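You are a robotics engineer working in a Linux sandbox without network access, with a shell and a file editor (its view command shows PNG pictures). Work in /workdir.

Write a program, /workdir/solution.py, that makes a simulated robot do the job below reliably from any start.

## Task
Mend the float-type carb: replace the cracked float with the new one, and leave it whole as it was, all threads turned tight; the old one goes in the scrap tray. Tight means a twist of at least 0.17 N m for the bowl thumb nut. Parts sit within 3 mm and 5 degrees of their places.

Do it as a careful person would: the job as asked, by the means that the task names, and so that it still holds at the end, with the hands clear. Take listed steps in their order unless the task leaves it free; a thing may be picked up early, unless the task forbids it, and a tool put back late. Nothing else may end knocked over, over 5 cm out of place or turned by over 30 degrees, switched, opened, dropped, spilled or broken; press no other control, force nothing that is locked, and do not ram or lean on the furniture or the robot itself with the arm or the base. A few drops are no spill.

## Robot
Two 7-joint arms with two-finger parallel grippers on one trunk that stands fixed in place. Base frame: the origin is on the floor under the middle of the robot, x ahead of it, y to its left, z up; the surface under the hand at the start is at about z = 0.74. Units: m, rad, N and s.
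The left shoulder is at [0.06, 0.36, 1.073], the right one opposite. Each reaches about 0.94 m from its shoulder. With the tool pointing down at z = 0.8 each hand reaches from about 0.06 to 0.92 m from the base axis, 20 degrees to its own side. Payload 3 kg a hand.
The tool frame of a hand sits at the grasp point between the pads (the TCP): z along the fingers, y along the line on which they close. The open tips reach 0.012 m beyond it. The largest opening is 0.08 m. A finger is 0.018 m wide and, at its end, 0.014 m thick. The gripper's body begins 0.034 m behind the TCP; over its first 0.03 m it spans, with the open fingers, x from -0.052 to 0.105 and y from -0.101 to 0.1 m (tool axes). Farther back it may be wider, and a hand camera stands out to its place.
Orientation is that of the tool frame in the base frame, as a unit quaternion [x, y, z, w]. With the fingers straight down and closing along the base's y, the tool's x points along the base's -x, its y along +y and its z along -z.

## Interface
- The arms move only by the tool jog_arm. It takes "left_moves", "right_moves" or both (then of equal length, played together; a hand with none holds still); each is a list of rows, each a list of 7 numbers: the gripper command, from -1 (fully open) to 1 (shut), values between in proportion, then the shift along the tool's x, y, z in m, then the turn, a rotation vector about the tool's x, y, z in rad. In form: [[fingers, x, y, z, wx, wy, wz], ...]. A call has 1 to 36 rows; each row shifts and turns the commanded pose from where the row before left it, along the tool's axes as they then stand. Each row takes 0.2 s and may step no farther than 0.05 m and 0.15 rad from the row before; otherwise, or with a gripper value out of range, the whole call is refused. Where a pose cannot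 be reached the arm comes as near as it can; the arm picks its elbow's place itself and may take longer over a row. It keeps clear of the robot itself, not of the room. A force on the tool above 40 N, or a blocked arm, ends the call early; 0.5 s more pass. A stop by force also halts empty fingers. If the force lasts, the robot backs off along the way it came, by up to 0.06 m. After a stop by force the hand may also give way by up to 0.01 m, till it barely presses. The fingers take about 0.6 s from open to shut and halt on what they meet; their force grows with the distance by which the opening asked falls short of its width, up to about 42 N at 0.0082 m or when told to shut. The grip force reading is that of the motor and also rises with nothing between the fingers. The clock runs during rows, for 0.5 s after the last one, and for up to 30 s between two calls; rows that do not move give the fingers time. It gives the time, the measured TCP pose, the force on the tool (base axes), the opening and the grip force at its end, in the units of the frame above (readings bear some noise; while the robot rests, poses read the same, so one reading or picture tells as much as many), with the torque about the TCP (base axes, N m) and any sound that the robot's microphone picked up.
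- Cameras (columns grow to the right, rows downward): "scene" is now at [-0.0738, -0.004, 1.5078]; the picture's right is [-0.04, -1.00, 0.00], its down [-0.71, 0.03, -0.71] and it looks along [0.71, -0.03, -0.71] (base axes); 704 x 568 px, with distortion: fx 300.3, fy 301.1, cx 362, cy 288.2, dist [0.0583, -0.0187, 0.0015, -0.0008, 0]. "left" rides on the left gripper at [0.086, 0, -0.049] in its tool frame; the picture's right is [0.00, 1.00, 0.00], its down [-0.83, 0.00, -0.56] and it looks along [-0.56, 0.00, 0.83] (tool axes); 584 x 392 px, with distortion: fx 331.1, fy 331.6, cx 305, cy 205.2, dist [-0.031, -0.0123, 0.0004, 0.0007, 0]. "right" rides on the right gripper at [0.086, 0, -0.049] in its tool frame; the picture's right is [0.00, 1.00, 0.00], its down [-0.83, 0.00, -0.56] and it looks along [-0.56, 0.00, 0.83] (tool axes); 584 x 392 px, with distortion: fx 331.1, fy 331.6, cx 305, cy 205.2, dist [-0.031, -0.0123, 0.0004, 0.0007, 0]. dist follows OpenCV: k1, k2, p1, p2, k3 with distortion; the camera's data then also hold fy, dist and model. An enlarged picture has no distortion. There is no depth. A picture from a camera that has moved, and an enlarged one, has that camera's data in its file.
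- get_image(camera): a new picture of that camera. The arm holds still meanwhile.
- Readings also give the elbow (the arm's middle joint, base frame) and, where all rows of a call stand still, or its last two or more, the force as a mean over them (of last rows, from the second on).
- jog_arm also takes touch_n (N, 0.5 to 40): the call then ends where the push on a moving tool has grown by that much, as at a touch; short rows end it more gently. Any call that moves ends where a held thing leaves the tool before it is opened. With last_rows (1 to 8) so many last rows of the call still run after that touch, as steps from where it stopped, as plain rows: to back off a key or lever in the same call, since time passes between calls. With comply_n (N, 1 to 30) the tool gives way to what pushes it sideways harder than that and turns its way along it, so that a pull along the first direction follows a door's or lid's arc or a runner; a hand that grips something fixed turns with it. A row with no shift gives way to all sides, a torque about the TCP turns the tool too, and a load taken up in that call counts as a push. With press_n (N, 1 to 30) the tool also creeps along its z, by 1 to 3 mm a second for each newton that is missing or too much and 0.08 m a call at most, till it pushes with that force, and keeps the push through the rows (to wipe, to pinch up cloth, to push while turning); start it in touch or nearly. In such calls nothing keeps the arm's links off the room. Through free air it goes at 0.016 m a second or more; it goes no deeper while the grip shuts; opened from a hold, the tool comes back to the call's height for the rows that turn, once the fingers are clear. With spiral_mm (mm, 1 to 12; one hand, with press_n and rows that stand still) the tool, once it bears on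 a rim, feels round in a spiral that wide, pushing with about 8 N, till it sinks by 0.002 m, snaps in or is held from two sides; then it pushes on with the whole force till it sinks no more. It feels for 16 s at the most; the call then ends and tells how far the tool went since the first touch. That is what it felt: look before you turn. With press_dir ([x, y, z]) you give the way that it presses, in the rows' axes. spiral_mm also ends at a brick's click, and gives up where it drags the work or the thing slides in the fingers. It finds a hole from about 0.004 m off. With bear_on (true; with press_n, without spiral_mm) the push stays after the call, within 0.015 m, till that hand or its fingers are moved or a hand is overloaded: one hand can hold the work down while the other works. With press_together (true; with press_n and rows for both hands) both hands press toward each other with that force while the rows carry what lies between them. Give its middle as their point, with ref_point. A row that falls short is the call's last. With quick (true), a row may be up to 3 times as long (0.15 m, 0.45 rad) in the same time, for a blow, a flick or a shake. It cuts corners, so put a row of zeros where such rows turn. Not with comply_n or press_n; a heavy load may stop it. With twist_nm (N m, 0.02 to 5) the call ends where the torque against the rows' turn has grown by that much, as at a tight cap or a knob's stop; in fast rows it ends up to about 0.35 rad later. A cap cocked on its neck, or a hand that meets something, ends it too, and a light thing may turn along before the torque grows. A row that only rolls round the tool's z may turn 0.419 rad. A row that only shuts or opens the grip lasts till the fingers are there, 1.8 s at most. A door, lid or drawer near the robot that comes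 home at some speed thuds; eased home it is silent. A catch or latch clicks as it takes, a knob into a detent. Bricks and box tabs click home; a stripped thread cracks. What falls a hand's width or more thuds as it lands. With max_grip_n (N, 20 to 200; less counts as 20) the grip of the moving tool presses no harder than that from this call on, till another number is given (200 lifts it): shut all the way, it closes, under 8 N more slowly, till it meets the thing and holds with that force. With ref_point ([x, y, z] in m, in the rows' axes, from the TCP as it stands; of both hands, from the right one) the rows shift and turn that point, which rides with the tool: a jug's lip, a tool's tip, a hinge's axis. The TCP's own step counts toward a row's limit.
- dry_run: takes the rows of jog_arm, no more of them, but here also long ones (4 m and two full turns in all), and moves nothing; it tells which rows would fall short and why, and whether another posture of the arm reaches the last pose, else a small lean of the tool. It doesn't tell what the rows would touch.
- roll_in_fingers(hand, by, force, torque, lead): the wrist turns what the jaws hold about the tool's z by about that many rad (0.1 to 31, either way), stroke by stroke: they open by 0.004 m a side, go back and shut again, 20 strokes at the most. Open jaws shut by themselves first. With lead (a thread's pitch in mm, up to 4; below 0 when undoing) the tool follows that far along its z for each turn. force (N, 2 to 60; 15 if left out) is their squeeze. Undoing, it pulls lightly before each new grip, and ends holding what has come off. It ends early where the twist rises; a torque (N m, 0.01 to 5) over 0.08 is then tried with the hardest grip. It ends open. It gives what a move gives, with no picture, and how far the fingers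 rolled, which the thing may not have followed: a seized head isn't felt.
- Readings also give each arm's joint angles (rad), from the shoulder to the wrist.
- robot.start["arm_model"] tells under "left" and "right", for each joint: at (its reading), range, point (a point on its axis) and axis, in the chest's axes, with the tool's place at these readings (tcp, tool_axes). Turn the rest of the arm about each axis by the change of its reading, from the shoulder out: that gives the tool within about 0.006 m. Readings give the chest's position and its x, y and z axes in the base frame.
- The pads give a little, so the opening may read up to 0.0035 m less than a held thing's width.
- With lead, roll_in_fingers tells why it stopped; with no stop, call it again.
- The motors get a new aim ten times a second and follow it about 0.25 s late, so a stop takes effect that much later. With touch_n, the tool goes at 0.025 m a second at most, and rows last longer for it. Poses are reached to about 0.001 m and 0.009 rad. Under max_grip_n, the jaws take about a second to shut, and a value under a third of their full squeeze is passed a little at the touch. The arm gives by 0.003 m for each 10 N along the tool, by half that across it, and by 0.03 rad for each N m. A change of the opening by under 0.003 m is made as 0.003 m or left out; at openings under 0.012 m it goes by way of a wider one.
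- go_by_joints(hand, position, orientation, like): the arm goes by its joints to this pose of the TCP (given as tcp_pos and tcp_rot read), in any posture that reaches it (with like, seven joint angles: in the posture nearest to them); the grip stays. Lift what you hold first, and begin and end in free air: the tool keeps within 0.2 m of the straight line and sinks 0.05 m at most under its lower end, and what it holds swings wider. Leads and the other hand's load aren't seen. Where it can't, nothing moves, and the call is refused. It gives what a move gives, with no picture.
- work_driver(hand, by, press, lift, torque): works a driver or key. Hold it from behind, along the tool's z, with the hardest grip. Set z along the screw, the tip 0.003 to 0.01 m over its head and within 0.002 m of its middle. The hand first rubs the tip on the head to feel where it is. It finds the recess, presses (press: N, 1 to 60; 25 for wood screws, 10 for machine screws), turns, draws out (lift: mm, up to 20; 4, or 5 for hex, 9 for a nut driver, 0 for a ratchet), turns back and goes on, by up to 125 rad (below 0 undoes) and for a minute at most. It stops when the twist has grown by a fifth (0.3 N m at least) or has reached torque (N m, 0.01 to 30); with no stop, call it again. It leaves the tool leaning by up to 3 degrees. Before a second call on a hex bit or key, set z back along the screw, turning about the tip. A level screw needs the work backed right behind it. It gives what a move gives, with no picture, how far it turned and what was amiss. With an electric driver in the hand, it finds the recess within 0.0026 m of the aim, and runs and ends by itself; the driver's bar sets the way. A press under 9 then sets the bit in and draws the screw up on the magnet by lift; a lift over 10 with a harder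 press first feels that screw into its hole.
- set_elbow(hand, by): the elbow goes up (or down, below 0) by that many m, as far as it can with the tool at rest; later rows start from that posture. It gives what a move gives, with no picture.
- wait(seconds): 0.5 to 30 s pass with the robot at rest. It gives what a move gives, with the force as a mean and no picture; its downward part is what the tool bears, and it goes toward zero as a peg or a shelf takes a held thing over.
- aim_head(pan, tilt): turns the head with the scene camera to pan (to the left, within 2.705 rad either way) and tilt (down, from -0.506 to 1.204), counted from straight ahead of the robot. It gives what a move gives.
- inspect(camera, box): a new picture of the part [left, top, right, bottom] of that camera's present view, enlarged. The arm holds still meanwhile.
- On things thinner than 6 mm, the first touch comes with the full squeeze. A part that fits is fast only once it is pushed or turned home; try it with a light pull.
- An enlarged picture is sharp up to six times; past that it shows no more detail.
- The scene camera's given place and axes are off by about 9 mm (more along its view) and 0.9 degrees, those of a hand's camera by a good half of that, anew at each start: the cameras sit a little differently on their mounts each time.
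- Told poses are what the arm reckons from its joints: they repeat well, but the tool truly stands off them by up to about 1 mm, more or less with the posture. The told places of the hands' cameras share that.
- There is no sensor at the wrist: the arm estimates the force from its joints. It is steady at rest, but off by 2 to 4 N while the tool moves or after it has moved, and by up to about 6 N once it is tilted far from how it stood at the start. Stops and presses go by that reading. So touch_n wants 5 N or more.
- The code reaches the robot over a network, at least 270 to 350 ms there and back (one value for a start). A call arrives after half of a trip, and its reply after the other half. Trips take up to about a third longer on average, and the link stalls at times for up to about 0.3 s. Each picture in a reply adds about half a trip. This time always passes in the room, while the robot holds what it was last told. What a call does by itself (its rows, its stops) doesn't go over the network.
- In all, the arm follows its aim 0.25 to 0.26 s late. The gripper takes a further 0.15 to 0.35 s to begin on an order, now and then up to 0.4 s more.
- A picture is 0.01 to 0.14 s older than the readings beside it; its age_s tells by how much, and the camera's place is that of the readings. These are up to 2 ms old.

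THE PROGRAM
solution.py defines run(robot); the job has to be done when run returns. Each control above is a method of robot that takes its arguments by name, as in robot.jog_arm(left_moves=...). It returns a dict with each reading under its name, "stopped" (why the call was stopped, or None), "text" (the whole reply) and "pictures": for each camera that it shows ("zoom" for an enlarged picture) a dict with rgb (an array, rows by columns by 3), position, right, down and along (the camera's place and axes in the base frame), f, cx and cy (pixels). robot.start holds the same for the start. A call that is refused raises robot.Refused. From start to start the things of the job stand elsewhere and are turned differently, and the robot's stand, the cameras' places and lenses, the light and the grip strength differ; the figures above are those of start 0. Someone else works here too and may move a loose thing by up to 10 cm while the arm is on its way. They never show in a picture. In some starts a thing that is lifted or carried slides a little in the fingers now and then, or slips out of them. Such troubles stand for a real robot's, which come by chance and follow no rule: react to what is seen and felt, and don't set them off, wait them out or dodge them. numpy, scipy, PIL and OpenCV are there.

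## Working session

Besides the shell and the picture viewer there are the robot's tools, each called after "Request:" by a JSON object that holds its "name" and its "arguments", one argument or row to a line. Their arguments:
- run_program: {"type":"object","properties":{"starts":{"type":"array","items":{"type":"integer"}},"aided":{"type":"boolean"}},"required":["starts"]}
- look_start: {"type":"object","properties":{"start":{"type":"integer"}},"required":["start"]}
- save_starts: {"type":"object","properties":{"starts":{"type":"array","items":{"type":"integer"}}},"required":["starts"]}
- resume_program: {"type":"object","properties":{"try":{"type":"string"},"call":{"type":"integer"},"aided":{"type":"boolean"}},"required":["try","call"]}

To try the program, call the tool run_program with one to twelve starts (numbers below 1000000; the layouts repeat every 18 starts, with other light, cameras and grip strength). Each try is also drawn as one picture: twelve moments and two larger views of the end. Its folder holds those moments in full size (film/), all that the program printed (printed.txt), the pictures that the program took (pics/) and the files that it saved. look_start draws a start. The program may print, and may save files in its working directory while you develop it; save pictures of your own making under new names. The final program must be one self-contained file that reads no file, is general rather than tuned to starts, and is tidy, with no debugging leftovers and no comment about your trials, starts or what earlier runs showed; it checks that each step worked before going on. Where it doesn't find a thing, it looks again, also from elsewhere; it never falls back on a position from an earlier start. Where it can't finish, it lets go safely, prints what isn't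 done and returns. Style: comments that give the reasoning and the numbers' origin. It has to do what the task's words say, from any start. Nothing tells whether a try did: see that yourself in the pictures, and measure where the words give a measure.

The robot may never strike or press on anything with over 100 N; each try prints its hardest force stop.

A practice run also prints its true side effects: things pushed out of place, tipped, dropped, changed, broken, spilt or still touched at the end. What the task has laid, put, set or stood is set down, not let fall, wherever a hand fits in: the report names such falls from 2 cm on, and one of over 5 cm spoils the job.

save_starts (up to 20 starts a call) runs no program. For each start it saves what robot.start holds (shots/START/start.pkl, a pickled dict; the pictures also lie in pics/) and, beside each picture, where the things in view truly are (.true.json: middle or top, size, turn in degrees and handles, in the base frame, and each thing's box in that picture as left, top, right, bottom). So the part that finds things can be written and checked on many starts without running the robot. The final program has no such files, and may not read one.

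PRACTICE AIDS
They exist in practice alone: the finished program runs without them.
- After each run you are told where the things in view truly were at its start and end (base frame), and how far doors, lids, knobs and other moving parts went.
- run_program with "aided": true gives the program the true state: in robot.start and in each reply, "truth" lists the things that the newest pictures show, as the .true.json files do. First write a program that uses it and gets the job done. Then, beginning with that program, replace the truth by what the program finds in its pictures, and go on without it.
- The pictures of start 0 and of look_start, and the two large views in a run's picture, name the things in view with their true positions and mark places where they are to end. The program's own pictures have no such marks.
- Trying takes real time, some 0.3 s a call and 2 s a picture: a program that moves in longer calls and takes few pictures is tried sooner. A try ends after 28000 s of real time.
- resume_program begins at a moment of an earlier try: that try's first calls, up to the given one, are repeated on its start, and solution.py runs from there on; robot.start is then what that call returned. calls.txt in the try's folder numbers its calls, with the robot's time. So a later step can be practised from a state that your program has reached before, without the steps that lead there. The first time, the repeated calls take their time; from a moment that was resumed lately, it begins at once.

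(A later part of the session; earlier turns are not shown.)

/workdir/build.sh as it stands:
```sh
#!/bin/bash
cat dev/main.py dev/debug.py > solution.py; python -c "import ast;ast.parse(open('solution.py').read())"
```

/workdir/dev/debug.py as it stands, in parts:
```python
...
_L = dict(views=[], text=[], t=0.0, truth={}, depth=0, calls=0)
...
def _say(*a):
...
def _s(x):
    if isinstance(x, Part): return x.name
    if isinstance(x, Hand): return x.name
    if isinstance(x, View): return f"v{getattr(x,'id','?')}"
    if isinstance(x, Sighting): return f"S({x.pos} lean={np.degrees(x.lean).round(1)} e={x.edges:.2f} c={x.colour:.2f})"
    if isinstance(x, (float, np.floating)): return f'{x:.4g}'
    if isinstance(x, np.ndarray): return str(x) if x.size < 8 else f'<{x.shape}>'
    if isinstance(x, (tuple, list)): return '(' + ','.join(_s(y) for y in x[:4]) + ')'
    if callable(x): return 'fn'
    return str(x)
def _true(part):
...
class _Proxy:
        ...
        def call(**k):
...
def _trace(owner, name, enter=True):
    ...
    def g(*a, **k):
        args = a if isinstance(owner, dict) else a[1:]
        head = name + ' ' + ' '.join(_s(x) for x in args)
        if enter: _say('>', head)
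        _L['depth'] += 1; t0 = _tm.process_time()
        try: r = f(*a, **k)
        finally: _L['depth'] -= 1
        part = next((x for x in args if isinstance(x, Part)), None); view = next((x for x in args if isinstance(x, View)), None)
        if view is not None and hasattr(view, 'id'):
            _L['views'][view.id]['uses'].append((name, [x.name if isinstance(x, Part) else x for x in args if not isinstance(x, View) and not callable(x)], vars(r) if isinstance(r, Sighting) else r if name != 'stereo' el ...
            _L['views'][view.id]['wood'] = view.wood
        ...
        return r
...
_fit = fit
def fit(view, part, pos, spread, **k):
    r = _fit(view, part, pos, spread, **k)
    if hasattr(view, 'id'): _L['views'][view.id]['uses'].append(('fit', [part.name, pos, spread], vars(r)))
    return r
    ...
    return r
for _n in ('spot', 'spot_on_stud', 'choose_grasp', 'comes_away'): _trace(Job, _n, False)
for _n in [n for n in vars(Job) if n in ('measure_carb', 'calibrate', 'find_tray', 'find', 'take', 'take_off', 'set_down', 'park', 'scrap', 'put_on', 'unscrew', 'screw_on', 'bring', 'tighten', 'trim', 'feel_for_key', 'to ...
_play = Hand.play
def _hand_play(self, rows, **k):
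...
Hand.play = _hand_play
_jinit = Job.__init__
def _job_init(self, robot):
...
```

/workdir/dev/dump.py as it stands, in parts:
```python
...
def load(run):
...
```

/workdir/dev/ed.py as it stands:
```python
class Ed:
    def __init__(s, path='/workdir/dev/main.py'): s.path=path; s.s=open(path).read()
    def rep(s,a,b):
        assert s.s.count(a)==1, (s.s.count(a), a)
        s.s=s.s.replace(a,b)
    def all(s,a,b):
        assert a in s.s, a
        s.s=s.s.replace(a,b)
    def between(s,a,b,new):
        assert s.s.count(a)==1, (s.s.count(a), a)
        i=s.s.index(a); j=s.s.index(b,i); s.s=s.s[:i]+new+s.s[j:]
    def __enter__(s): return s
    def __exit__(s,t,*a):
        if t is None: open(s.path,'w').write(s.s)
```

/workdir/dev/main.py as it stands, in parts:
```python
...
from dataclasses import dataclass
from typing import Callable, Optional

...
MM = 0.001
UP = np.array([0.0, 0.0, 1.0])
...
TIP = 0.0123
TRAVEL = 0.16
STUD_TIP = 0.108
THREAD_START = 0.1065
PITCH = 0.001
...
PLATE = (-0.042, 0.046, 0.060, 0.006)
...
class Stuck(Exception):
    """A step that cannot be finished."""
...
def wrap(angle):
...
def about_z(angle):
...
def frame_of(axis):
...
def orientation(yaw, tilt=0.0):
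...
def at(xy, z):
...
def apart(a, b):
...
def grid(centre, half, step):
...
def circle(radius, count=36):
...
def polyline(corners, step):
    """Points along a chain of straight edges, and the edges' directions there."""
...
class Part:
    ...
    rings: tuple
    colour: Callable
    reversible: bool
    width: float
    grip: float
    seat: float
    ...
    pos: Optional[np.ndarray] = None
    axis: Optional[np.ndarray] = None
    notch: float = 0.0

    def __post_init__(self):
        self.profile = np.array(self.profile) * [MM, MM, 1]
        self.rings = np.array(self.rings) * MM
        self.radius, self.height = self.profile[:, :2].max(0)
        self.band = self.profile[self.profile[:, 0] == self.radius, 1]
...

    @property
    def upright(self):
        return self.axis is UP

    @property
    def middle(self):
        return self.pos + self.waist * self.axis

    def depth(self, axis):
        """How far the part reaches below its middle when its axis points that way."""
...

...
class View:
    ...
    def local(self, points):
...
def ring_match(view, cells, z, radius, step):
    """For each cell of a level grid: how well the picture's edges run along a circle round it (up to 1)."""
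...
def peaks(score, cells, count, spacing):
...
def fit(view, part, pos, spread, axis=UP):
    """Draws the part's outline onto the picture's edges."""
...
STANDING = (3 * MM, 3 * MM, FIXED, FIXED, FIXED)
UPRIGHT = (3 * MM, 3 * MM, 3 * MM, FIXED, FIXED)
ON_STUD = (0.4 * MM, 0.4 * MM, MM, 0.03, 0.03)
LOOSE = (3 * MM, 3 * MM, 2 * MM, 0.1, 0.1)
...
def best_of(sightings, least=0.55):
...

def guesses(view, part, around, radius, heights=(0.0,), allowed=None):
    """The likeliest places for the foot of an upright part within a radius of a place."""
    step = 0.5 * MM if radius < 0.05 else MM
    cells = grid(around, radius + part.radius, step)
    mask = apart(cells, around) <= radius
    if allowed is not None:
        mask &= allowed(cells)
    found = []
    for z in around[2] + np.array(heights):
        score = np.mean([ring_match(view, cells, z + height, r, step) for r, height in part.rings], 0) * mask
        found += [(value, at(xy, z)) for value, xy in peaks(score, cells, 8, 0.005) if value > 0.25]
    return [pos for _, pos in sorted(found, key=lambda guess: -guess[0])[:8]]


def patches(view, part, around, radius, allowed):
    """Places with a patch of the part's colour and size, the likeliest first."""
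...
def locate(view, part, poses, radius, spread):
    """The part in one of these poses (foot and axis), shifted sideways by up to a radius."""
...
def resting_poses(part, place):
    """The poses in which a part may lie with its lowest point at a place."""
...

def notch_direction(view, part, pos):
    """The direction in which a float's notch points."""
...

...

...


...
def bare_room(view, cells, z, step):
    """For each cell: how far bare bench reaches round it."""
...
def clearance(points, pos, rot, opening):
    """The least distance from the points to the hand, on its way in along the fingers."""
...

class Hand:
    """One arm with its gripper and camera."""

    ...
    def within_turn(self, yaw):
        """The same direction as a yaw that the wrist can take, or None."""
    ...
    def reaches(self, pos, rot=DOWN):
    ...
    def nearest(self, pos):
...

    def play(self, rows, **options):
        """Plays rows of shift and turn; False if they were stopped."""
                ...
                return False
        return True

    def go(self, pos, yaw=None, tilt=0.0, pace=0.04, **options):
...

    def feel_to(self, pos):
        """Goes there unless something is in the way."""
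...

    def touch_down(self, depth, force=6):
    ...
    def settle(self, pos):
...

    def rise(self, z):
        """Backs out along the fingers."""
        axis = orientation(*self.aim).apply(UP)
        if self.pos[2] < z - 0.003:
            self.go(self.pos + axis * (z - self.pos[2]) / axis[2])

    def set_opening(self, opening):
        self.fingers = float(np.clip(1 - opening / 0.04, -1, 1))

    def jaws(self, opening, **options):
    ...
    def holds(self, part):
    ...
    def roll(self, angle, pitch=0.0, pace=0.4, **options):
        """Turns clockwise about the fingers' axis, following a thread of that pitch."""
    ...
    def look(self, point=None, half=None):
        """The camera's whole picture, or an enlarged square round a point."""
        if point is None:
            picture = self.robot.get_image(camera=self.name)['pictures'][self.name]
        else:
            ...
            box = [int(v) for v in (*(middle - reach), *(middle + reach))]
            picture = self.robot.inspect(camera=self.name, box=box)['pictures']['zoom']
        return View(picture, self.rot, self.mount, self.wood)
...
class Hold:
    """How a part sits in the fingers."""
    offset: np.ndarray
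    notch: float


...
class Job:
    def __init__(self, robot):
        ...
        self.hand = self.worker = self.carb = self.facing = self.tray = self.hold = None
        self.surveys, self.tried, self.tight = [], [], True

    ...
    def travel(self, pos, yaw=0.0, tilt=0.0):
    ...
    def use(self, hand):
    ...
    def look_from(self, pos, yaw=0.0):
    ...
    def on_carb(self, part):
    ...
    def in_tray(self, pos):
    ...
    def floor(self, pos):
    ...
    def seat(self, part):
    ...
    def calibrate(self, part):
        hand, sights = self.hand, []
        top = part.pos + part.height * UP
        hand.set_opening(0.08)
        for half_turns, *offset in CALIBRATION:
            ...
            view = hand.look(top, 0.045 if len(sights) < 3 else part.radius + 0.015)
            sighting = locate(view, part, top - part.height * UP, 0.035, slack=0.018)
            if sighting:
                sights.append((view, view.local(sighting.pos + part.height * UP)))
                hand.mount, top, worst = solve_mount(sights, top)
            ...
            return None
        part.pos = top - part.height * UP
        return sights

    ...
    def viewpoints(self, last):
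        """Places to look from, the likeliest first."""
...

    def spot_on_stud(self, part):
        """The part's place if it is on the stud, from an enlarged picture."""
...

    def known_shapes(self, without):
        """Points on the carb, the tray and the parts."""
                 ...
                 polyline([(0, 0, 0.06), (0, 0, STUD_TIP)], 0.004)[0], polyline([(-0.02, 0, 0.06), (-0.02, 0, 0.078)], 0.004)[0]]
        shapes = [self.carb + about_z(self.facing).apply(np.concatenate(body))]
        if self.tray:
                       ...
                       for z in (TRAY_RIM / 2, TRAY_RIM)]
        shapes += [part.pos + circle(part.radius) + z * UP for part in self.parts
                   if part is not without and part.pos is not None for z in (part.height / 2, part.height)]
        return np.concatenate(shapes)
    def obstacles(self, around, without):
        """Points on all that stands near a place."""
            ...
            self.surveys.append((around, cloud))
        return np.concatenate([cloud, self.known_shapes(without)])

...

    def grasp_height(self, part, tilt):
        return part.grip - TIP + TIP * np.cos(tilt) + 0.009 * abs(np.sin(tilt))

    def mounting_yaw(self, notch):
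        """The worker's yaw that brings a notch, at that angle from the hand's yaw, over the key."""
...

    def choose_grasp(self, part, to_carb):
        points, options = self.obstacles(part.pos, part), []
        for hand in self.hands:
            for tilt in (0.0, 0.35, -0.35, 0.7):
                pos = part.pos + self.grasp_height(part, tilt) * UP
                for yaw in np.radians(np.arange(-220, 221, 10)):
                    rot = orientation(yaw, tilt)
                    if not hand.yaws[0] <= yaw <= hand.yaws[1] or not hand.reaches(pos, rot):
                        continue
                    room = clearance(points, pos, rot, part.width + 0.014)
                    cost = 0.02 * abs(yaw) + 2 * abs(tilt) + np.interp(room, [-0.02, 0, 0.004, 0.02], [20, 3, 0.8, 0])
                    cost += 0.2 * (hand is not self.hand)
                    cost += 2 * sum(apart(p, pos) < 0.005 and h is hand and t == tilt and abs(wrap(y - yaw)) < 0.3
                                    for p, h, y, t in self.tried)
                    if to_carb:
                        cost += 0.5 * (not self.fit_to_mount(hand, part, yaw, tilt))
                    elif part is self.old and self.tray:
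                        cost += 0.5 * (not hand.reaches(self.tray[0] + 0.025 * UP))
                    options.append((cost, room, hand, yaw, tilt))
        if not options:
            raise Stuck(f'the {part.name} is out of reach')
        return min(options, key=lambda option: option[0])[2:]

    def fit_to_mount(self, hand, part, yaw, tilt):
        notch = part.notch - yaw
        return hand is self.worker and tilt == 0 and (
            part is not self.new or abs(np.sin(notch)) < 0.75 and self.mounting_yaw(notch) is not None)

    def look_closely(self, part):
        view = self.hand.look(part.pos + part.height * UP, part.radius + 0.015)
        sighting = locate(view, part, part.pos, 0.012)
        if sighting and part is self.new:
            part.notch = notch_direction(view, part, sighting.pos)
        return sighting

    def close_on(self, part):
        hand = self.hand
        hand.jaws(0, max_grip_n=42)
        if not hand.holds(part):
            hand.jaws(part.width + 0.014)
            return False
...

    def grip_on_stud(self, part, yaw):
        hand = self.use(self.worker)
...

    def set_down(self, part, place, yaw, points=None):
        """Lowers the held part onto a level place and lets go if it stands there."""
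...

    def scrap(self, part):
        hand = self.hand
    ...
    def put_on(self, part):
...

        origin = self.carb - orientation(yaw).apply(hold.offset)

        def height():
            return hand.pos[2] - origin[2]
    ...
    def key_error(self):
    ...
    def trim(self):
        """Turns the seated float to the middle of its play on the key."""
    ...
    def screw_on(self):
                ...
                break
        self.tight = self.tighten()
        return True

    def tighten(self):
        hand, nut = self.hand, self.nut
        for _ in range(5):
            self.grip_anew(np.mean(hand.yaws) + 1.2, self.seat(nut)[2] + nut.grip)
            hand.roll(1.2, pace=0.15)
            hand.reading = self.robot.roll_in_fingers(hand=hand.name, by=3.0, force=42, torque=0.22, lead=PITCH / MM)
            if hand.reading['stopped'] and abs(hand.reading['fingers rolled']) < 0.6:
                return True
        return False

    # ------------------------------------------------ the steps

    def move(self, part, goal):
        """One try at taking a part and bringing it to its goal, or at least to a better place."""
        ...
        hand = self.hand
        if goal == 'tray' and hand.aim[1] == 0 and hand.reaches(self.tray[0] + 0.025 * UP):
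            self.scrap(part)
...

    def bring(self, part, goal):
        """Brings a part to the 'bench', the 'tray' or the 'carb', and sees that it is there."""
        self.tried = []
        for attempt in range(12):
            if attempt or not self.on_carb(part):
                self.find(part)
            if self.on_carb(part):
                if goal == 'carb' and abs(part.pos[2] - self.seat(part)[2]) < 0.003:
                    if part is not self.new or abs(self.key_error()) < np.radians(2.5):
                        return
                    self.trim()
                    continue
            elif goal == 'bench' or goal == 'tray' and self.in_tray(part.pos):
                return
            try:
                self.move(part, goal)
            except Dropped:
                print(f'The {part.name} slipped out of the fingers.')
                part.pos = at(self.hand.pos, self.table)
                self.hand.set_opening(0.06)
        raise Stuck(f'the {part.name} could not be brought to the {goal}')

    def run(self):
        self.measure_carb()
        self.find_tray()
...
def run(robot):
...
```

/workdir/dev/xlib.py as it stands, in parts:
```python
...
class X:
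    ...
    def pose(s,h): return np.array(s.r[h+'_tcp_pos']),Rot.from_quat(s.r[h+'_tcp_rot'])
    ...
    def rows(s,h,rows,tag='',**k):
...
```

```bash
cd /workdir/dev; python - <<'E'
from ed import Ed
with Ed() as e:
    # ---- part
    e.rep('''    axis: Optional[np.ndarray] = None
    notch: float = 0.0

    def __post_init__(self):
''','''    notch: float = 0.0
    disturbed: bool = False

    def __post_init__(self):
        self.axis = UP
''')
    e.rep('''    def depth(self, axis):''','''    @property
    def base(self):
        """The place under the middle, as low as the part reaches."""
        return self.middle - self.depth(self.axis) * UP

    def depth(self, axis):''')
    e.rep('''def notch_direction(''','''def crossing(eyes, points):
    """Where the lines of sight to two points meet, and by how much they miss each other."""
    rays = np.subtract(points, eyes)
    lengths = np.linalg.lstsq(rays.T * [1, -1], eyes[1] - eyes[0], rcond=None)[0]
    a, b = eyes + rays * lengths[:, None]
    return (a + b) / 2, np.linalg.norm(a - b)


def notch_direction(''')
    # ---- moving
    e.rep('''class Hand:
    """One arm''','''def finger_depth(tilt):
    """How far a finger's lowest corner lies under the TCP."""
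    return TIP * np.cos(tilt) + 0.009 * abs(np.sin(tilt))


def grasp_point(part, yaw, tilt):
    if part.upright:
        return part.pos + (part.grip - TIP + finger_depth(tilt)) * UP
    pos = part.middle - 0.007 * orientation(yaw, tilt).apply(UP)
    return at(pos, max(pos[2], part.base[2] + finger_depth(tilt) + MM))


def best_release(part, axis):
    """For a part held with that axis: the quarter turns off upright at which it can be set down, and the tilt."""
    upright = np.arctan2(axis[0], -axis[2])
    for quarters in (0, 1, -1, 2):
        for flip in (0, np.pi)[:1 + part.reversible]:
            wanted = wrap(upright + flip + quarters * np.pi / 2)
            if TILTS[0] - 0.25 < wanted < TILTS[1] + 0.25:
                return abs(quarters), round(np.clip(wanted, *TILTS), 3)


class Hand:
    """One arm''')
    e.rep('''TRAVEL = 0.16
''','''TRAVEL = 0.16
TILTS = (-0.5, 0.87)
''')
    e.between('''    def play(self, rows''','''    def feel_to(''','''    def call(self, tool, **arguments):
        self.reading = getattr(self.robot, tool)(**arguments)
        if self.load and not self.holds(self.load):
            self.load = None
            raise Dropped
        return self.reading

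    def moves(self, rows):
        return {self.name + '_moves': [[self.fingers, *map(float, row)] for row in rows]}

    def play(self, rows, **options):
        """Plays rows of shift and turn; False if they were stopped."""
        return not any(self.call('jog_arm', **self.moves(rows[first:first + 36]), **options)['stopped']
                       for first in range(0, len(rows), 36))

    def route(self, pos, yaw, tilt, pace=0.04, turn=0.145):
        """The rows that lead straight to a pose."""
        swing = yaw - self.yaw
        upright = about_z(-self.yaw) * self.rot
        lean = (upright.inv() * orientation(0.0, tilt)).as_rotvec()
        way = pos - self.pos
        way[abs(way) < 0.5 * MM] = 0
        lean[abs(lean) < 0.007] = 0
        swing *= abs(swing) > 0.007
        count = int(max(np.linalg.norm(way) / pace, (abs(swing) + np.linalg.norm(lean)) / turn)) + 1
        share = np.linspace(0, 1, count + 1)
        rots = about_z(self.yaw + share * swing) * upright * Rot.from_rotvec(np.outer(share, lean))
        back = rots[:-1].inv()
        return np.c_[back.apply(way / count), (back * rots[1:]).as_rotvec()]

    def can_go(self, pos, yaw, tilt):
        return 'fall short' not in self.robot.dry_run(**self.moves(self.route(pos, yaw, tilt, 0.08, 0.3)))['text']

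    def go(self, pos, yaw=None, tilt=0.0, pace=0.04, **options):
        if yaw is not None:
            self.aim = (yaw, tilt)
        return self.play(self.route(pos, *self.aim, pace), **options)

''')
    e.between('''    def rise(self, z):''','''    def set_opening''','''    def rise(self, z):
        if self.pos[2] < z - 0.003:
            self.go(at(self.pos, z))

''')
    e.rep("self.robot.get_image(camera=self.name)['pictures']","self.call('get_image', camera=self.name)['pictures']")
    e.rep("self.robot.inspect(camera=self.name, box=box)['pictures']","self.call('inspect', camera=self.name, box=box)['pictures']")
    e.rep('''    offset: np.ndarray
    notch: float
''','''    middle: np.ndarray
    axis: np.ndarray
    notch: float
''')
    e.rep("self.surveys, self.tried, self.tight = [], [], True","self.surveys, self.tried, self.tight = [], [], False")
    # ---- calibrate
    e.rep('''        top = part.pos + part.height * UP
        hand.set_opening(0.08)''','''        length = part.height * part.axis
        top = part.pos + length
        hand.set_opening(0.08)''')
    e.rep('''            sighting = locate(view, part, top - part.height * UP, 0.035, slack=0.018)
            if sighting:
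                sights.append((view, view.local(sighting.pos + part.height * UP)))''','''            poses = [(top - length + z * MM * UP, part.axis) for z in range(-18, 19, 6)]
            sighting = locate(view, part, poses, 0.035, UPRIGHT)
            if sighting:
                sights.append((view, view.local(sighting.pos + length)))''')
    e.rep("        part.pos = top - part.height * UP\n","        part.pos = top - length\n")
    # ---- find
    e.between('''    def spot_on_stud(''','''    def known_shapes(''','''    def spot_on_stud(self, part, aside):
        """Whether the part is on the stud, and how high."""
        hand = self.use(self.worker)
        self.travel(self.carb + TRAVEL * UP, hand.within_turn(self.facing + aside * hand.side))
        view = hand.look(self.seat(part) + part.height * UP, part.radius + 0.02)
        sighting = best_of((fit(view, part, self.carb + z * UP, ON_STUD)
                            for z in np.arange(part.seat, max(part.guided, part.seat + 0.02) + 0.003, 0.002)), 0.4)
        if sighting:
            part.pos, part.axis = sighting.pos, UP
            if part is self.new:
                part.notch = notch_direction(view, part, sighting.pos)
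        return sighting is not None

    def spot(self, part, pos, yaw):
        """Whether the part is to be seen on the bench from a viewpoint."""
        view = self.look_from(pos, yaw)

        def unhidden(cells):
            share = (0.085 - part.height) / (view.eye[2] - self.table - part.height)
            return (apart(cells + share * (view.eye[:2] - cells), self.carb) > 0.02) & (apart(cells, self.carb) > 0.02)

        def on_floor(guess):
            ray = view.eye - guess - part.height * UP
            return guess + ray * (self.floor(guess + ray * 0.005 / ray[2]) - self.table) / ray[2]

        middle = at(view.eye + view.axes[:, 2] * (self.table - view.eye[2]) / view.axes[2, 2], self.table)
        standing = best_of(fit(view, part, on_floor(guess), STANDING)
                           for guess in guesses(view, part, middle, 0.27, unhidden))
        if standing:
            if part.pos is not None and part.upright and not part.disturbed and apart(standing.pos, part.pos) < 0.006:
                part.pos = standing.pos
                return True
        places = [standing.pos] if standing else []
        places += [on_floor(place) for place in patches(view, part, middle, 0.27, unhidden)]
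        return self.identify(part, places, max(part.radius, 0.012))

    def identify(self, part, places, radius):
        """Whether the part lies near one of these places, in any pose."""
        hand, yaw, firsts = self.hand, self.hand.aim[0], []
        for place in places:
            view = hand.look(place + part.waist * UP, part.radius + radius)
            sighting = locate(view, part, resting_poses(part, place), radius, LOOSE)
            if sighting:
                firsts.append((sighting, place, view.eye))
                if sighting.edges > 0.6:
                    break
        for first, place, eye in sorted(firsts, key=lambda found: -found[0].edges)[:2]:
            seen = first.pos + part.waist * first.axis
            for aside in np.copysign(0.07, (seen - eye)[1]) * np.array([1, -1]):
                self.travel(hand.nearest(at(seen, self.table + TRAVEL) + [0, aside, 0]), yaw)
                view = hand.look(seen, part.radius + 0.015)
                second = locate(view, part, resting_poses(part, at(seen, place[2])), 0.012, LOOSE)
                if second is None or np.linalg.norm(view.eye - eye) < 0.04:
                    continue
                middle, miss = crossing([eye, view.eye], [seen, second.pos + part.waist * second.axis])
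                agreement = first.axis @ second.axis
                if miss < 0.002 and (abs(agreement) if part.reversible else agreement) > 0.96:
                    self.note_pose(part, middle, first.axis + np.sign(agreement) * second.axis)
                    return True
        return False

    def note_pose(self, part, middle, axis):
        axis = axis / np.copysign(np.linalg.norm(axis), axis[2] if part.reversible else 1)
        part.axis, part.disturbed = UP if axis[2] > np.cos(0.08) else axis, False
        part.pos = middle - part.waist * part.axis
        gap = part.base[2] - self.floor(middle)
        if gap < 0.004:
            part.pos = part.pos - gap * UP

    def spot_on_top(self, part, height):
        """Whether the part lies on top of the carb, at about that height."""
        self.use(self.worker)
        self.travel(self.carb + [-0.02, 0, TRAVEL + 0.04])
        return self.identify(part, [self.carb + height * UP], 0.03)

    def find(self, part):
        """Looks for a part where it was last, and then everywhere."""
        if not self.hand.calibrated:
            self.use(self.worker)
        on_stud = (self.spot_on_stud(part, aside) for aside in (0.0, 0.8, 1.6))
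        on_bench = (self.spot(part, pos, yaw) for pos, yaw in self.viewpoints(part.pos))
        on_top = (self.spot_on_top(part, height) for height in (0.094, 0.081, 0.06))
        near_stud = part.pos is not None and apart(part.pos, self.carb) < 0.03
        if not any(map(any, (on_stud, on_bench, on_top) if near_stud else (on_bench, on_top, on_stud))):
            raise Stuck(f'the {part.name} was not found')

''')
    e.rep('''def guesses(view, part, around, radius, heights=(0.0,), allowed=None):
    """The likeliest places for the foot of an upright part within a radius of a place."""
    step = 0.5 * MM if radius < 0.05 else MM
    cells = grid(around, radius + part.radius, step)
    mask = apart(cells, around) <= radius
    if allowed is not None:
        mask &= allowed(cells)
    found = []
    for z in around[2] + np.array(heights):
        score = np.mean([ring_match(view, cells, z + height, r, step) for r, height in part.rings], 0) * mask
        found += [(value, at(xy, z)) for value, xy in peaks(score, cells, 8, 0.005) if value > 0.25]
    return [pos for _, pos in sorted(found, key=lambda guess: -guess[0])[:8]]
''','''def guesses(view, part, around, radius, allowed):
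    """The likeliest places for the foot of an upright part within a radius of a place."""
    cells = grid(around, radius + part.radius, MM)
    score = np.mean([ring_match(view, cells, around[2] + height, r, MM) for r, height in part.rings], 0)
    score *= (apart(cells, around) <= radius) & allowed(cells)
    return [at(xy, around[2]) for value, xy in peaks(score, cells, 8, 0.005) if value > 0.25]
''')
    e.rep('''        shapes = [self.carb + about_z(self.facing)''','''        body += [polyline([(x, -PLATE[2], PLATE[3]), (x, PLATE[2], PLATE[3])], 0.004)[0]
                 for x in np.linspace(*PLATE[:2], 12)]
        shapes = [self.carb + about_z(self.facing)''')
    e.rep('''        shapes += [part.pos + circle(part.radius) + z * UP for part in self.parts
                   if part is not without and part.pos is not None for z in (part.height / 2, part.height)]''','''        shapes += [part.pos + frame_of(part.axis).apply(circle(part.radius) + z * UP) for part in self.parts
                   if part is not without and part.pos is not None for z in np.linspace(0, part.height, 3)]''')
    e.rep('''        return np.concatenate([cloud, self.known_shapes(without)])''','''        points = np.concatenate([cloud, self.known_shapes(without)])
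        return points[points[:, 2] > around[2] + 0.002]''')
    # ---- taking
    e.between('''    def grasp_height(''','''    def mounting_yaw(''','')
    e.between('''    def choose_grasp(''','''    def grip_on_stud(''','''    def choose_grasp(self, part, to_carb):
        points, options = self.obstacles(part.base, part), []
        yaws = np.radians(np.arange(-230, 221, 10) + np.degrees(np.arctan2(part.axis[1], part.axis[0])) % 10)
        for hand, tilt, yaw in product(self.hands, (0.0, 0.35, -0.35, 0.7, *TILTS), yaws):
            pos, rot = grasp_point(part, yaw, tilt), orientation(yaw, tilt)
            axis = rot.inv().apply(part.axis)
            if not hand.yaws[0] <= yaw <= hand.yaws[1] or abs(axis[1]) > 0.2 or not hand.reaches(pos, rot):
                continue
            room = clearance(points, pos, rot, part.width + 0.014)
            cost = np.interp(room, [-0.02, 0, 0.004, 0.02], [40, 5, 0.8, 0]) + 0.02 * abs(yaw) + 3 * abs(axis[1])
            cost += (2 if part.upright else 0.3) * abs(tilt) + 3 * best_release(part, axis)[0]
            cost += 0.2 * (hand is not self.hand)
            cost += 2 * sum(apart(p, part.pos) < 0.005 and h is hand and t == tilt and abs(wrap(y - yaw)) < 0.3
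                            for p, h, y, t in self.tried)
            if to_carb:
                cost += 0.5 * (not self.fit_to_mount(hand, part, yaw, tilt))
            elif part is self.old:
                cost += 0.5 * (not hand.reaches(self.tray[0] + 0.025 * UP))
            options.append((cost, hand, pos, yaw, tilt))
        for _, hand, pos, yaw, tilt in sorted(options, key=lambda option: option[0]):
            if tilt == 0 or hand.can_go(pos, yaw, tilt):
                return hand, yaw, tilt
        raise Stuck(f'the {part.name} is out of reach')

    def fit_to_mount(self, hand, part, yaw, tilt):
        notch = part.notch - yaw
        return hand is self.worker and part.upright and tilt == 0 and (
            part is not self.new or abs(np.sin(notch)) < 0.75 and self.mounting_yaw(notch) is not None)

    def look_closely(self, part):
        view = self.hand.look(part.pos + part.height * part.axis, part.radius + 0.015)
        sighting = locate(view, part, [(part.pos, part.axis)], 0.012, STANDING)
        if sighting and part is self.new:
            part.notch = notch_direction(view, part, sighting.pos)
        return sighting

    def close_on(self, part):
        hand = self.hand
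        hand.jaws(0, max_grip_n=42)
        if not hand.holds(part):
            hand.jaws(part.width + 0.014)
            part.disturbed = True
            return False
        back = orientation(*hand.aim).inv()
        middle, axis = back.apply([part.middle - hand.pos, part.axis]) * [1, 0, 1]
        self.hold = Hold(middle, axis / np.linalg.norm(axis), part.notch - hand.yaw)
        hand.load = part
        return True

    def take(self, part, to_carb):
        """Picks a part up from where it lies."""
        if part is self.new and part.upright:
            self.travel(self.hand.nearest(at(part.pos, self.table + TRAVEL)))
            self.look_closely(part)
        hand, yaw, tilt = self.choose_grasp(part, to_carb)
        self.use(hand)
        if not hand.calibrated:
            self.look_from(at(part.pos, self.table + 0.24))
            if not self.calibrate(part):
                return False
        self.tried.append((part.pos, hand, yaw, tilt))
        hand.set_opening(part.width + 0.014)
        self.travel(at(grasp_point(part, yaw, tilt), self.table + TRAVEL), yaw, tilt)
        sighting = self.look_closely(part)
        if sighting is None:
            return False
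        part.pos = sighting.pos
        pos = grasp_point(part, yaw, tilt)
        if not hand.feel_to(at(pos, part.middle[2] + part.depth(-part.axis) + finger_depth(tilt) + 0.012)):
            return False
        sighting = self.look_closely(part)
        if sighting is None or apart(sighting.pos, part.pos) > 0.002 or not hand.feel_to(pos + 0.003 * UP):
            return False
        if part is self.washer:
            hand.touch_down(0.006)
            hand.settle(hand.pos + 0.001 * UP)
        else:
            hand.go(pos)
        return self.close_on(part)

''')
    e.between('''    def set_down(''','''    def scrap(''','''    def release_point(self, part, place, yaw, tilt):
        """Where the TCP is when the held part touches a level place."""
        middle, axis = orientation(yaw, tilt).apply([self.hold.middle, self.hold.axis])
        return place + part.depth(axis) * UP - middle

    def set_down(self, part, place, yaw, tilt=0.0):
        """Lowers the held part onto a level place and lets go if it stands there."""
        hand, pos = self.hand, self.release_point(part, place, yaw, tilt)
        self.travel(at(pos, self.table + TRAVEL), yaw, tilt)
        hand.feel_to(pos + 0.008 * UP)
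        if not (hand.touch_down(0.013) and -0.003 < hand.pos[2] - pos[2] < 0.008):
            return False
        part.pos, part.axis, part.disturbed = place, UP, not part.upright
        hand.jaws(part.width + 0.008)
        return True

    def park(self, part):
        hand = self.hand
        users = [hand, self.worker if part is not self.old else self.hands[0]]
        quarters, tilt = best_release(part, self.hold.axis)
        tilts = {tilt, *(TILTS if quarters else [0.0])}

        def roomy(place, yaw):
            return all(clearance(points, self.release_point(part, place, yaw, t), orientation(yaw, t),
                                 part.width + 0.014) > 0.015 for t in tilts)

        for x, y in ((-0.13, 0), (-0.22, 0.1), (-0.22, -0.1), (-0.13, 0), (-0.28, 0)):
            wanted = self.carb + [x, y, 0]
            self.travel(at(wanted, self.table + TRAVEL) + [-0.02, 0, 0])
            cells = grid(wanted, 0.2, 0.002)
            room = bare_room(hand.look(), cells, self.table, 0.002)
            places = at(cells[::4, ::4][room[::4, ::4] > part.radius + 0.022], self.table)
            places = [place for place in places[np.argsort(apart(places, wanted))]
                      if apart(place, wanted) < 0.16 and all(user.reaches(place + part.grip * UP) for user in users)]
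            points = self.obstacles(wanted, part)
            for yaw in hand.side * np.array([0.0, -0.8, 0.8, -1.6, -2.4, -3.1]):
                place = next((place for place in places if roomy(place, yaw)), None)
                if place is not None and all(hand.can_go(self.release_point(part, place, yaw, t), yaw, t)
                                             for t in tilts if t):
                    if self.set_down(part, place, yaw, tilt):
                        return
                    break
        raise Stuck(f'no free place was found for the {part.name}')

''')
    e.rep('''
        origin = self.carb - orientation(yaw).apply(hold.offset)
''','''        origin = self.release_point(part, self.carb, yaw, 0.0)
''')
    e.rep('''        self.tight = self.tighten()
        return True
''','''        return True
''')
    e.between('''    def tighten(self):''','''    # ------------------------------------------------ the steps''','''    def tighten(self):
        hand = self.worker
        if self.grip_on_stud(self.nut, np.mean(hand.yaws) + 1.2):
            hand.load = None
            hand.roll(1.2, pace=0.15)
            reply = hand.call('roll_in_fingers', hand=hand.name, by=3.0, force=42, torque=0.22, lead=PITCH / MM)
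            self.tight = bool(reply['stopped']) and abs(reply['fingers rolled']) < 0.6
            hand.jaws(self.nut.width + 0.011)

''')
    e.rep("if goal == 'tray' and hand.aim[1] == 0 and","if goal == 'tray' and part.upright and hand.aim[1] == 0 and")
    e.between('''    def bring(self''','''    def run(self):''','''    def bring(self, part, goal):
        """Brings a part to the 'bench', the 'tray' or the 'carb', and sees that it is there."""
        self.tried = []
        for attempt in range(20):
            if attempt or not self.on_carb(part):
                self.find(part)
            seated = self.on_carb(part) and abs(part.pos[2] - self.seat(part)[2]) < 0.003
            there = {'carb': seated, 'tray': self.in_tray(part.middle), 'bench': part.base[2] < self.table + 0.03}
            try:
                if not there[goal]:
                    self.move(part, goal)
                elif seated and part is self.new and abs(self.key_error()) > np.radians(2.5):
                    self.trim()
                elif seated and part is self.nut and not self.tight:
                    self.tighten()
                else:
                    return
            except Dropped:
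                print(f'The {part.name} slipped out of the fingers.')
                part.pos, part.axis, part.disturbed = at(self.hand.pos, self.table), UP, True
                self.hand.set_opening(0.06)
        raise Stuck(f'the {part.name} could not be brought to the {goal}')

''')
    e.rep('''from typing import''','''from itertools import product
from typing import''')
with Ed('/workdir/dev/debug.py') as e:
    e.rep("lean={np.degrees(x.lean).round(1)}","ax={x.axis.round(2)}")
    e.rep('''def fit(view, part, pos, spread, **k):
    r = _fit(view, part, pos, spread, **k)''','''def fit(view, part, pos, spread, *k):
    r = _fit(view, part, pos, spread, *k)''')
    e.rep("for _n in ('spot', 'spot_on_stud', 'choose_grasp', 'comes_away'): _trace(Job, _n, False)",'''for _n in ('spot_on_stud', 'choose_grasp', 'comes_away'): _trace(Job, _n, False)
_trace(Hand, 'can_go', False)
_note = Job.note_pose
def _note_pose(self, part, middle, axis):
    _note(self, part, middle, axis); _say('POSE', part.name, middle, '->', part.middle, part.axis.round(2), _true(part))
Job.note_pose = _note_pose
_crossing = crossing
def crossing(eyes, points):
    r = _crossing(eyes, points); _say('crossing', r[0], round(r[1] * 1e3, 1)); return r''')
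    e.rep("'topple', 'right_up', 'seat_on', 'finish')","'spot', 'identify', 'spot_on_top', 'withdraw')")
    e.between("_play = Hand.play","_jinit =",'''_call = Hand.call
def _hand_call(self, tool, **k):
    part, before = self.load, self.pos
    try: return _call(self, tool, **k)
    except Dropped:
        _say('DROP', part.name, 'between', before, self.pos); print('DROP', _L['calls'], part.name, before.round(3), self.pos.round(3)); raise
Hand.call = _hand_call
''')
    e.rep("[x.name if isinstance(x, Part) else x for x in args if not isinstance(x, View) and not callable(x)]","[x.name if isinstance(x, Part) else x[:8] if isinstance(x, list) else x for x in args if not isinstance(x, View) and not callable(x)]")
    e.rep("return '(' + ','.join(_s(y) for y in x[:4]) + ')'","return '(' + ','.join(_s(y) for y in x[:3]) + ')' if len(x) < 6 else f'<{len(x)}>'")
E
cd ..; ./build.sh; python -m pyflakes dev/main.py 2>/dev/null; python -c "
import sys; sys.path.insert(0,'.')
import solution"
```

```text
(no output)
```

```bash
cd /workdir/dev; python - <<'E'
from ed import Ed
with Ed() as e:
    e.between('''    def look_closely(self, part):''','''    def close_on(''','''    def look_closely(self, part):
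        view = self.hand.look(part.pos + part.height * part.axis, part.radius + 0.015)
        return view, locate(view, part, [(part.pos, part.axis)], 0.012, STANDING)

    def measure(self, part):
        """Notes the part's exact place and turn; False if it is gone."""
        view, sighting = self.look_closely(part)
        if sighting:
            part.pos = sighting.pos
            if part is self.new:
                part.notch = notch_direction(view, part, part.pos)
        return sighting is not None

''')
    e.rep('''            self.look_closely(part)
        hand, yaw, tilt''','''            self.measure(part)
        hand, yaw, tilt''')
    e.rep('''        sighting = self.look_closely(part)
        if sighting is None:
            return False
        part.pos = sighting.pos
        pos = grasp''','''        if not self.measure(part):
            return False
        pos = grasp''')
    e.rep("        sighting = self.look_closely(part)\n        if sighting is None or","        _, sighting = self.look_closely(part)\n        if sighting is None or")
E
cat > scen.py <<'E'


# ================= practice scenario: the hand lets parts fall on purpose =================
_done = set()
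def _saboteur(name, parts):
    f = getattr(Job, name)
    def g(self, part):
        if part.name in parts and part.name not in _done:
            _done.add(part.name)
            rng = np.random.default_rng([int(abs(self.robot.start['left_tcp_pos'][0]) * 1e4), len(_done), _SEED])
            hand = self.hand
            pos = self.carb + [rng.uniform(*_XR), rng.uniform(*_YR), rng.uniform(*_ZR)]
            self.travel(at(pos, self.table + TRAVEL), 0.0)
            tilt = rng.choice(_TILTS)
            hand.go(pos, rng.uniform(-1.2, 0.5) * hand.side, tilt)
            _say('SABOTAGE', part.name, pos, tilt)
            hand.jaws(0.08); hand.rise(self.table + TRAVEL); hand.go(hand.pos, 0.0)
            raise Dropped
        return f(self, part)
    setattr(Job, name, g)
E
cat > ../scen.sh <<'E'
#!/bin/bash
# usage: scen.sh 'python lines'
cat dev/main.py dev/debug.py dev/scen.py > solution.py; echo "$1" >> solution.py; python -c "import ast;ast.parse(open('solution.py').read())"
E
chmod +x ../scen.sh; cd ..; ./scen.sh "_SEED=1; _XR=(-0.2,-0.1); _YR=(-0.08,0.08); _ZR=(0.08,0.12); _TILTS=(1.2,1.0)
_saboteur('park', ('thumb nut',))"
```

```text
(no output)
```

Request:
{"name": "run_program", "arguments": {
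  "starts": [0,1,2,3],
  "aided": true
}}

```text
start 0: the program ran to its end; ended at 11 s after 6 calls; force stops 0; side effects: none; picture: runs/025_start0/film.png
truly, at the start (base frame, m): new float middle [0.747, 0.033, 0.749], turned 102.0 degrees; float bowl middle [0.67, 0.05, 0.817], turned -90.0 degrees; fiber washer middle [0.67, 0.05, 0.838], turned -90.0 degrees; bowl thumb nut middle [0.67, 0.05, 0.847], turned -90.0 degrees; scrap tray top [0.594, -0.153, 0.744], turned -114.0 degrees; scrap tray middle [0.594, -0.153, 0.754], turned -114.0 degrees; push rod middle [0.773, 0.321, 0.801], turned -90.0 degrees; head nut middle [0.59, 0.38, 0.748], turned -90.0 degrees; push rod middle [0.774, 0.371, 0.801], turned -90.0 degrees; rocker arm middle [0.685, 0.345, 0.746], turned -90.0 degrees; head nut middle [0.59, 0.43, 0.748], turned -90.0 degrees; rocker arm middle [0.685, 0.4, 0.746], turned -90.0 degrees; rocker nut middle [0.65, 0.465, 0.749], turned -90.0 degrees; head nut middle [0.59, 0.48, 0.748], turned -90.0 degrees; push rod stand middle [0.775, 0.345, 0.758], turned -90.0 degrees; blue valve spring middle [0.71, 0.465, 0.752], turned -90.0 degrees
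truly, at the end (base frame, m): new float middle [0.747, 0.033, 0.749], turned 102.0 degrees; float bowl middle [0.67, 0.05, 0.817], turned -90.0 degrees; fiber washer middle [0.67, 0.05, 0.838], turned -90.0 degrees; bowl thumb nut middle [0.67, 0.05, 0.847], turned -90.0 degrees; scrap tray top [0.594, -0.153, 0.744], turned -114.0 degrees; scrap tray middle [0.594, -0.153, 0.754], turned -114.0 degrees; washer peg middle [0.756, 0.215, 0.754], turned -69.0 degrees; push rod middle [0.773, 0.321, 0.801], turned -90.0 degrees; carburetor leaflet middle [0.906, -0.105, 0.873], turned -95.0 degrees; head nut middle [0.59, 0.48, 0.748], turned -90.0 degrees; head nut middle [0.59, 0.43, 0.748], turned -90.0 degrees; head nut middle [0.59, 0.53, 0.748], turned -90.0 degrees; head nut middle [0.59, 0.38, 0.748], turned -90.0 degrees; rocker arm middle [0.685, 0.345, 0.746], turned -90.0 degrees; rocker nut middle [0.65, 0.465, 0.749], turned -90.0 degrees; rocker nut middle [0.65, 0.52, 0.749], turned -90.0 degrees
ss + [-0.06, 0, 0.26]), guess, 0.08)[:1]:
                           ~~~~~~~~~~~~~~^^^^^^^^^^^^^^^^^^^^^^^^^^
  File "solution.py", line 761, in look_from
    view = hand.look()
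  File "solution.py", line 697, in look
    return View(picture, self.rot, self.mount, self.wood)
                         ^^^^^^^^
  File "solution.py", line 575, in rot
    return Rot.from_quat(self.reading[self.name + '_tcp_rot'])
                         ~~~~~~~~~~~~^^^^^^^^^^^^^^^^^^^^^^^^
KeyError: 'right_tcp_rot'

t 10.2 calls 6

start 1: the program ran to its end; ended at 12 s after 6 calls; force stops 0; side effects: none; picture: runs/025_start1/film.png
truly, at the start (base frame, m): new float middle [0.672, -0.096, 0.749], turned 111.0 degrees; float bowl middle [0.67, 0.0, 0.817], turned -90.0 degrees; fiber washer middle [0.67, 0.0, 0.838], turned -90.0 degrees; bowl thumb nut middle [0.67, 0.0, 0.847], turned -90.0 degrees; scrap tray top [0.564, -0.109, 0.744], turned -80.0 degrees; scrap tray middle [0.564, -0.109, 0.754], turned -80.0 degrees; head nut middle [0.59, 0.33, 0.748], turned -90.0 degrees; washer peg middle [0.681, 0.177, 0.754], turned -116.0 degrees; push rod middle [0.773, 0.271, 0.801], turned -90.0 degrees; head nut middle [0.59, 0.38, 0.748], turned -90.0 degrees; rocker arm middle [0.685, 0.295, 0.746], turned -90.0 degrees; push rod middle [0.774, 0.321, 0.801], turned -90.0 degrees; rocker arm middle [0.685, 0.35, 0.746], turned -90.0 degrees; head nut middle [0.59, 0.43, 0.748], turned -90.0 degrees; rocker nut middle [0.65, 0.415, 0.749], turned -90.0 degrees
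truly, at the end (base frame, m): new float middle [0.672, -0.096, 0.749], turned 111.0 degrees; float bowl middle [0.67, 0.0, 0.817], turned -90.0 degrees; fiber washer middle [0.67, 0.0, 0.838], turned -90.0 degrees; bowl thumb nut middle [0.67, 0.0, 0.847], turned -90.0 degrees; scrap tray top [0.564, -0.109, 0.744], turned -80.0 degrees; scrap tray middle [0.564, -0.109, 0.754], turned -80.0 degrees; washer peg middle [0.681, 0.177, 0.754], turned -116.0 degrees; carburetor leaflet middle [0.918, -0.101, 0.873], turned -88.0 degrees; push rod middle [0.773, 0.271, 0.801], turned -90.0 degrees; head nut middle [0.59, 0.48, 0.748], turned -90.0 degrees; head nut middle [0.59, 0.43, 0.748], turned -90.0 degrees; head nut middle [0.59, 0.38, 0.748], turned -90.0 degrees; rocker arm middle [0.685, 0.295, 0.746], turned -90.0 degrees; head nut middle [0.59, 0.33, 0.748], turned -90.0 degrees; rocker nut middle [0.65, 0.47, 0.749], turned -90.0 degrees; rocker nut middle [0.65, 0.415, 0.749], turned -90.0 degrees
ss + [-0.06, 0, 0.26]), guess, 0.08)[:1]:
                           ~~~~~~~~~~~~~~^^^^^^^^^^^^^^^^^^^^^^^^^^
  File "solution.py", line 761, in look_from
    view = hand.look()
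  File "solution.py", line 697, in look
    return View(picture, self.rot, self.mount, self.wood)
                         ^^^^^^^^
  File "solution.py", line 575, in rot
    return Rot.from_quat(self.reading[self.name + '_tcp_rot'])
                         ~~~~~~~~~~~~^^^^^^^^^^^^^^^^^^^^^^^^
KeyError: 'right_tcp_rot'

t 11.5 calls 6

start 2: the program ran to its end; ended at 11 s after 6 calls; force stops 0; side effects: none; picture: runs/025_start2/film.png
truly, at the start (base frame, m): new float middle [0.626, -0.032, 0.749], turned 176.0 degrees; float bowl middle [0.72, 0.0, 0.817], turned -90.0 degrees; fiber washer middle [0.72, 0.0, 0.838], turned -90.0 degrees; bowl thumb nut middle [0.72, 0.0, 0.847], turned -90.0 degrees; scrap tray top [0.718, -0.181, 0.744], turned -84.0 degrees; push rod middle [0.823, 0.271, 0.801], turned -90.0 degrees; head nut middle [0.64, 0.33, 0.748], turned -90.0 degrees; push rod middle [0.824, 0.321, 0.801], turned -90.0 degrees; rocker arm middle [0.735, 0.295, 0.746], turned -90.0 degrees; washer peg middle [0.789, 0.117, 0.754], turned -74.0 degrees; head nut middle [0.64, 0.38, 0.748], turned -90.0 degrees; rocker arm middle [0.735, 0.35, 0.746], turned -90.0 degrees; push rod stand middle [0.825, 0.295, 0.758], turned -90.0 degrees; rocker nut middle [0.7, 0.415, 0.749], turned -90.0 degrees; head nut middle [0.64, 0.43, 0.748], turned -90.0 degrees; blue valve spring middle [0.76, 0.415, 0.752], turned -90.0 degrees
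truly, at the end (base frame, m): new float middle [0.626, -0.032, 0.749], turned 176.0 degrees; float bowl middle [0.72, 0.0, 0.817], turned -90.0 degrees; fiber washer middle [0.72, 0.0, 0.838], turned -90.0 degrees; bowl thumb nut middle [0.72, 0.0, 0.847], turned -90.0 degrees; scrap tray top [0.718, -0.181, 0.744], turned -84.0 degrees; washer peg middle [0.789, 0.117, 0.754], turned -74.0 degrees; scrap tray middle [0.718, -0.181, 0.754], turned -84.0 degrees; carburetor leaflet middle [0.953, -0.03, 0.873], turned -92.0 degrees; push rod middle [0.823, 0.271, 0.801], turned -90.0 degrees; rocker arm middle [0.735, 0.295, 0.746], turned -90.0 degrees; head nut middle [0.64, 0.48, 0.748], turned -90.0 degrees; head nut middle [0.64, 0.43, 0.748], turned -90.0 degrees; push rod middle [0.824, 0.321, 0.801], turned -90.0 degrees; head nut middle [0.64, 0.38, 0.748], turned -90.0 degrees; head nut middle [0.64, 0.33, 0.748], turned -90.0 degrees; push rod stand middle [0.825, 0.295, 0.758], turned -90.0 degrees
ss + [-0.06, 0, 0.26]), guess, 0.08)[:1]:
                           ~~~~~~~~~~~~~~^^^^^^^^^^^^^^^^^^^^^^^^^^
  File "solution.py", line 761, in look_from
    view = hand.look()
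  File "solution.py", line 697, in look
    return View(picture, self.rot, self.mount, self.wood)
                         ^^^^^^^^
  File "solution.py", line 575, in rot
    return Rot.from_quat(self.reading[self.name + '_tcp_rot'])
                         ~~~~~~~~~~~~^^^^^^^^^^^^^^^^^^^^^^^^
KeyError: 'right_tcp_rot'

t 10.6 calls 6

start 3: the program ran to its end; ended at 12 s after 6 calls; force stops 0; side effects: none; picture: runs/025_start3/film.png
truly, at the start (base frame, m): new float middle [0.676, -0.009, 0.749], turned -5.0 degrees; float bowl middle [0.77, 0.0, 0.817], turned -90.0 degrees; fiber washer middle [0.77, 0.0, 0.838], turned -90.0 degrees; bowl thumb nut middle [0.77, 0.0, 0.847], turned -90.0 degrees; scrap tray top [0.778, -0.173, 0.744], turned -74.0 degrees; scrap tray middle [0.778, -0.173, 0.754], turned -74.0 degrees; head nut middle [0.69, 0.33, 0.748], turned -90.0 degrees; head nut middle [0.69, 0.38, 0.748], turned -90.0 degrees
truly, at the end (base frame, m): new float middle [0.676, -0.009, 0.749], turned -5.0 degrees; float bowl middle [0.77, 0.0, 0.817], turned -90.0 degrees; fiber washer middle [0.77, 0.0, 0.838], turned -90.0 degrees; bowl thumb nut middle [0.77, 0.0, 0.847], turned -90.0 degrees; scrap tray top [0.778, -0.173, 0.744], turned -74.0 degrees; scrap tray middle [0.778, -0.173, 0.754], turned -74.0 degrees; carburetor leaflet middle [0.994, -0.037, 0.873], turned -85.0 degrees; washer peg middle [0.823, 0.176, 0.754], turned -58.0 degrees; push rod middle [0.873, 0.271, 0.801], turned -90.0 degrees; rocker arm middle [0.785, 0.295, 0.746], turned -90.0 degrees; push rod middle [0.874, 0.32, 0.801], turned -90.0 degrees; push rod stand middle [0.875, 0.295, 0.758], turned -90.0 degrees; head nut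 middle [0.69, 0.33, 0.748], turned -90.0 degrees; head nut middle [0.69, 0.48, 0.748], turned -90.0 degrees; head nut middle [0.69, 0.43, 0.748], turned -90.0 degrees; head nut middle [0.69, 0.38, 0.748], turned -90.0 degrees
ss + [-0.06, 0, 0.26]), guess, 0.08)[:1]:
                           ~~~~~~~~~~~~~~^^^^^^^^^^^^^^^^^^^^^^^^^^
  File "solution.py", line 761, in look_from
    view = hand.look()
  File "solution.py", line 697, in look
    return View(picture, self.rot, self.mount, self.wood)
                         ^^^^^^^^
  File "solution.py", line 575, in rot
    return Rot.from_quat(self.reading[self.name + '_tcp_rot'])
                         ~~~~~~~~~~~~^^^^^^^^^^^^^^^^^^^^^^^^
KeyError: 'right_tcp_rot'

t 11.4 calls 6
```

```bash
cd /workdir/dev; python - <<'E'
from ed import Ed
with Ed() as e:
    e.rep("self.call('get_image', camera=self.name)['pictures']","self.robot.get_image(camera=self.name)['pictures']")
    e.rep("self.call('inspect', camera=self.name, box=box)['pictures']","self.robot.inspect(camera=self.name, box=box)['pictures']")
E
cd ..; ./scen.sh "_SEED=1; _XR=(-0.2,-0.1); _YR=(-0.08,0.08); _ZR=(0.08,0.12); _TILTS=(1.2,1.0)
_saboteur('park', ('thumb nut',))"; python - <<'E'
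import json,glob
for f in sorted(glob.glob('/workdir/shots/*/pics/*scene*.true.json'))[:2]+sorted(glob.glob('/workdir/shots/*/*scene*.true.json'))[:2]:
    d=json.load(open(f)); d=d if isinstance(d,list) else d.get('things',d)
    print([t for t in d if 'leaflet' in t['name'] or 'bench' in t['name'] or 'table' in t['name']])
E
ls start0/pics
```

```text
[]
[]
000_left.json
000_left.png
000_right.json
000_right.png
000_scene.json
000_scene.png
```

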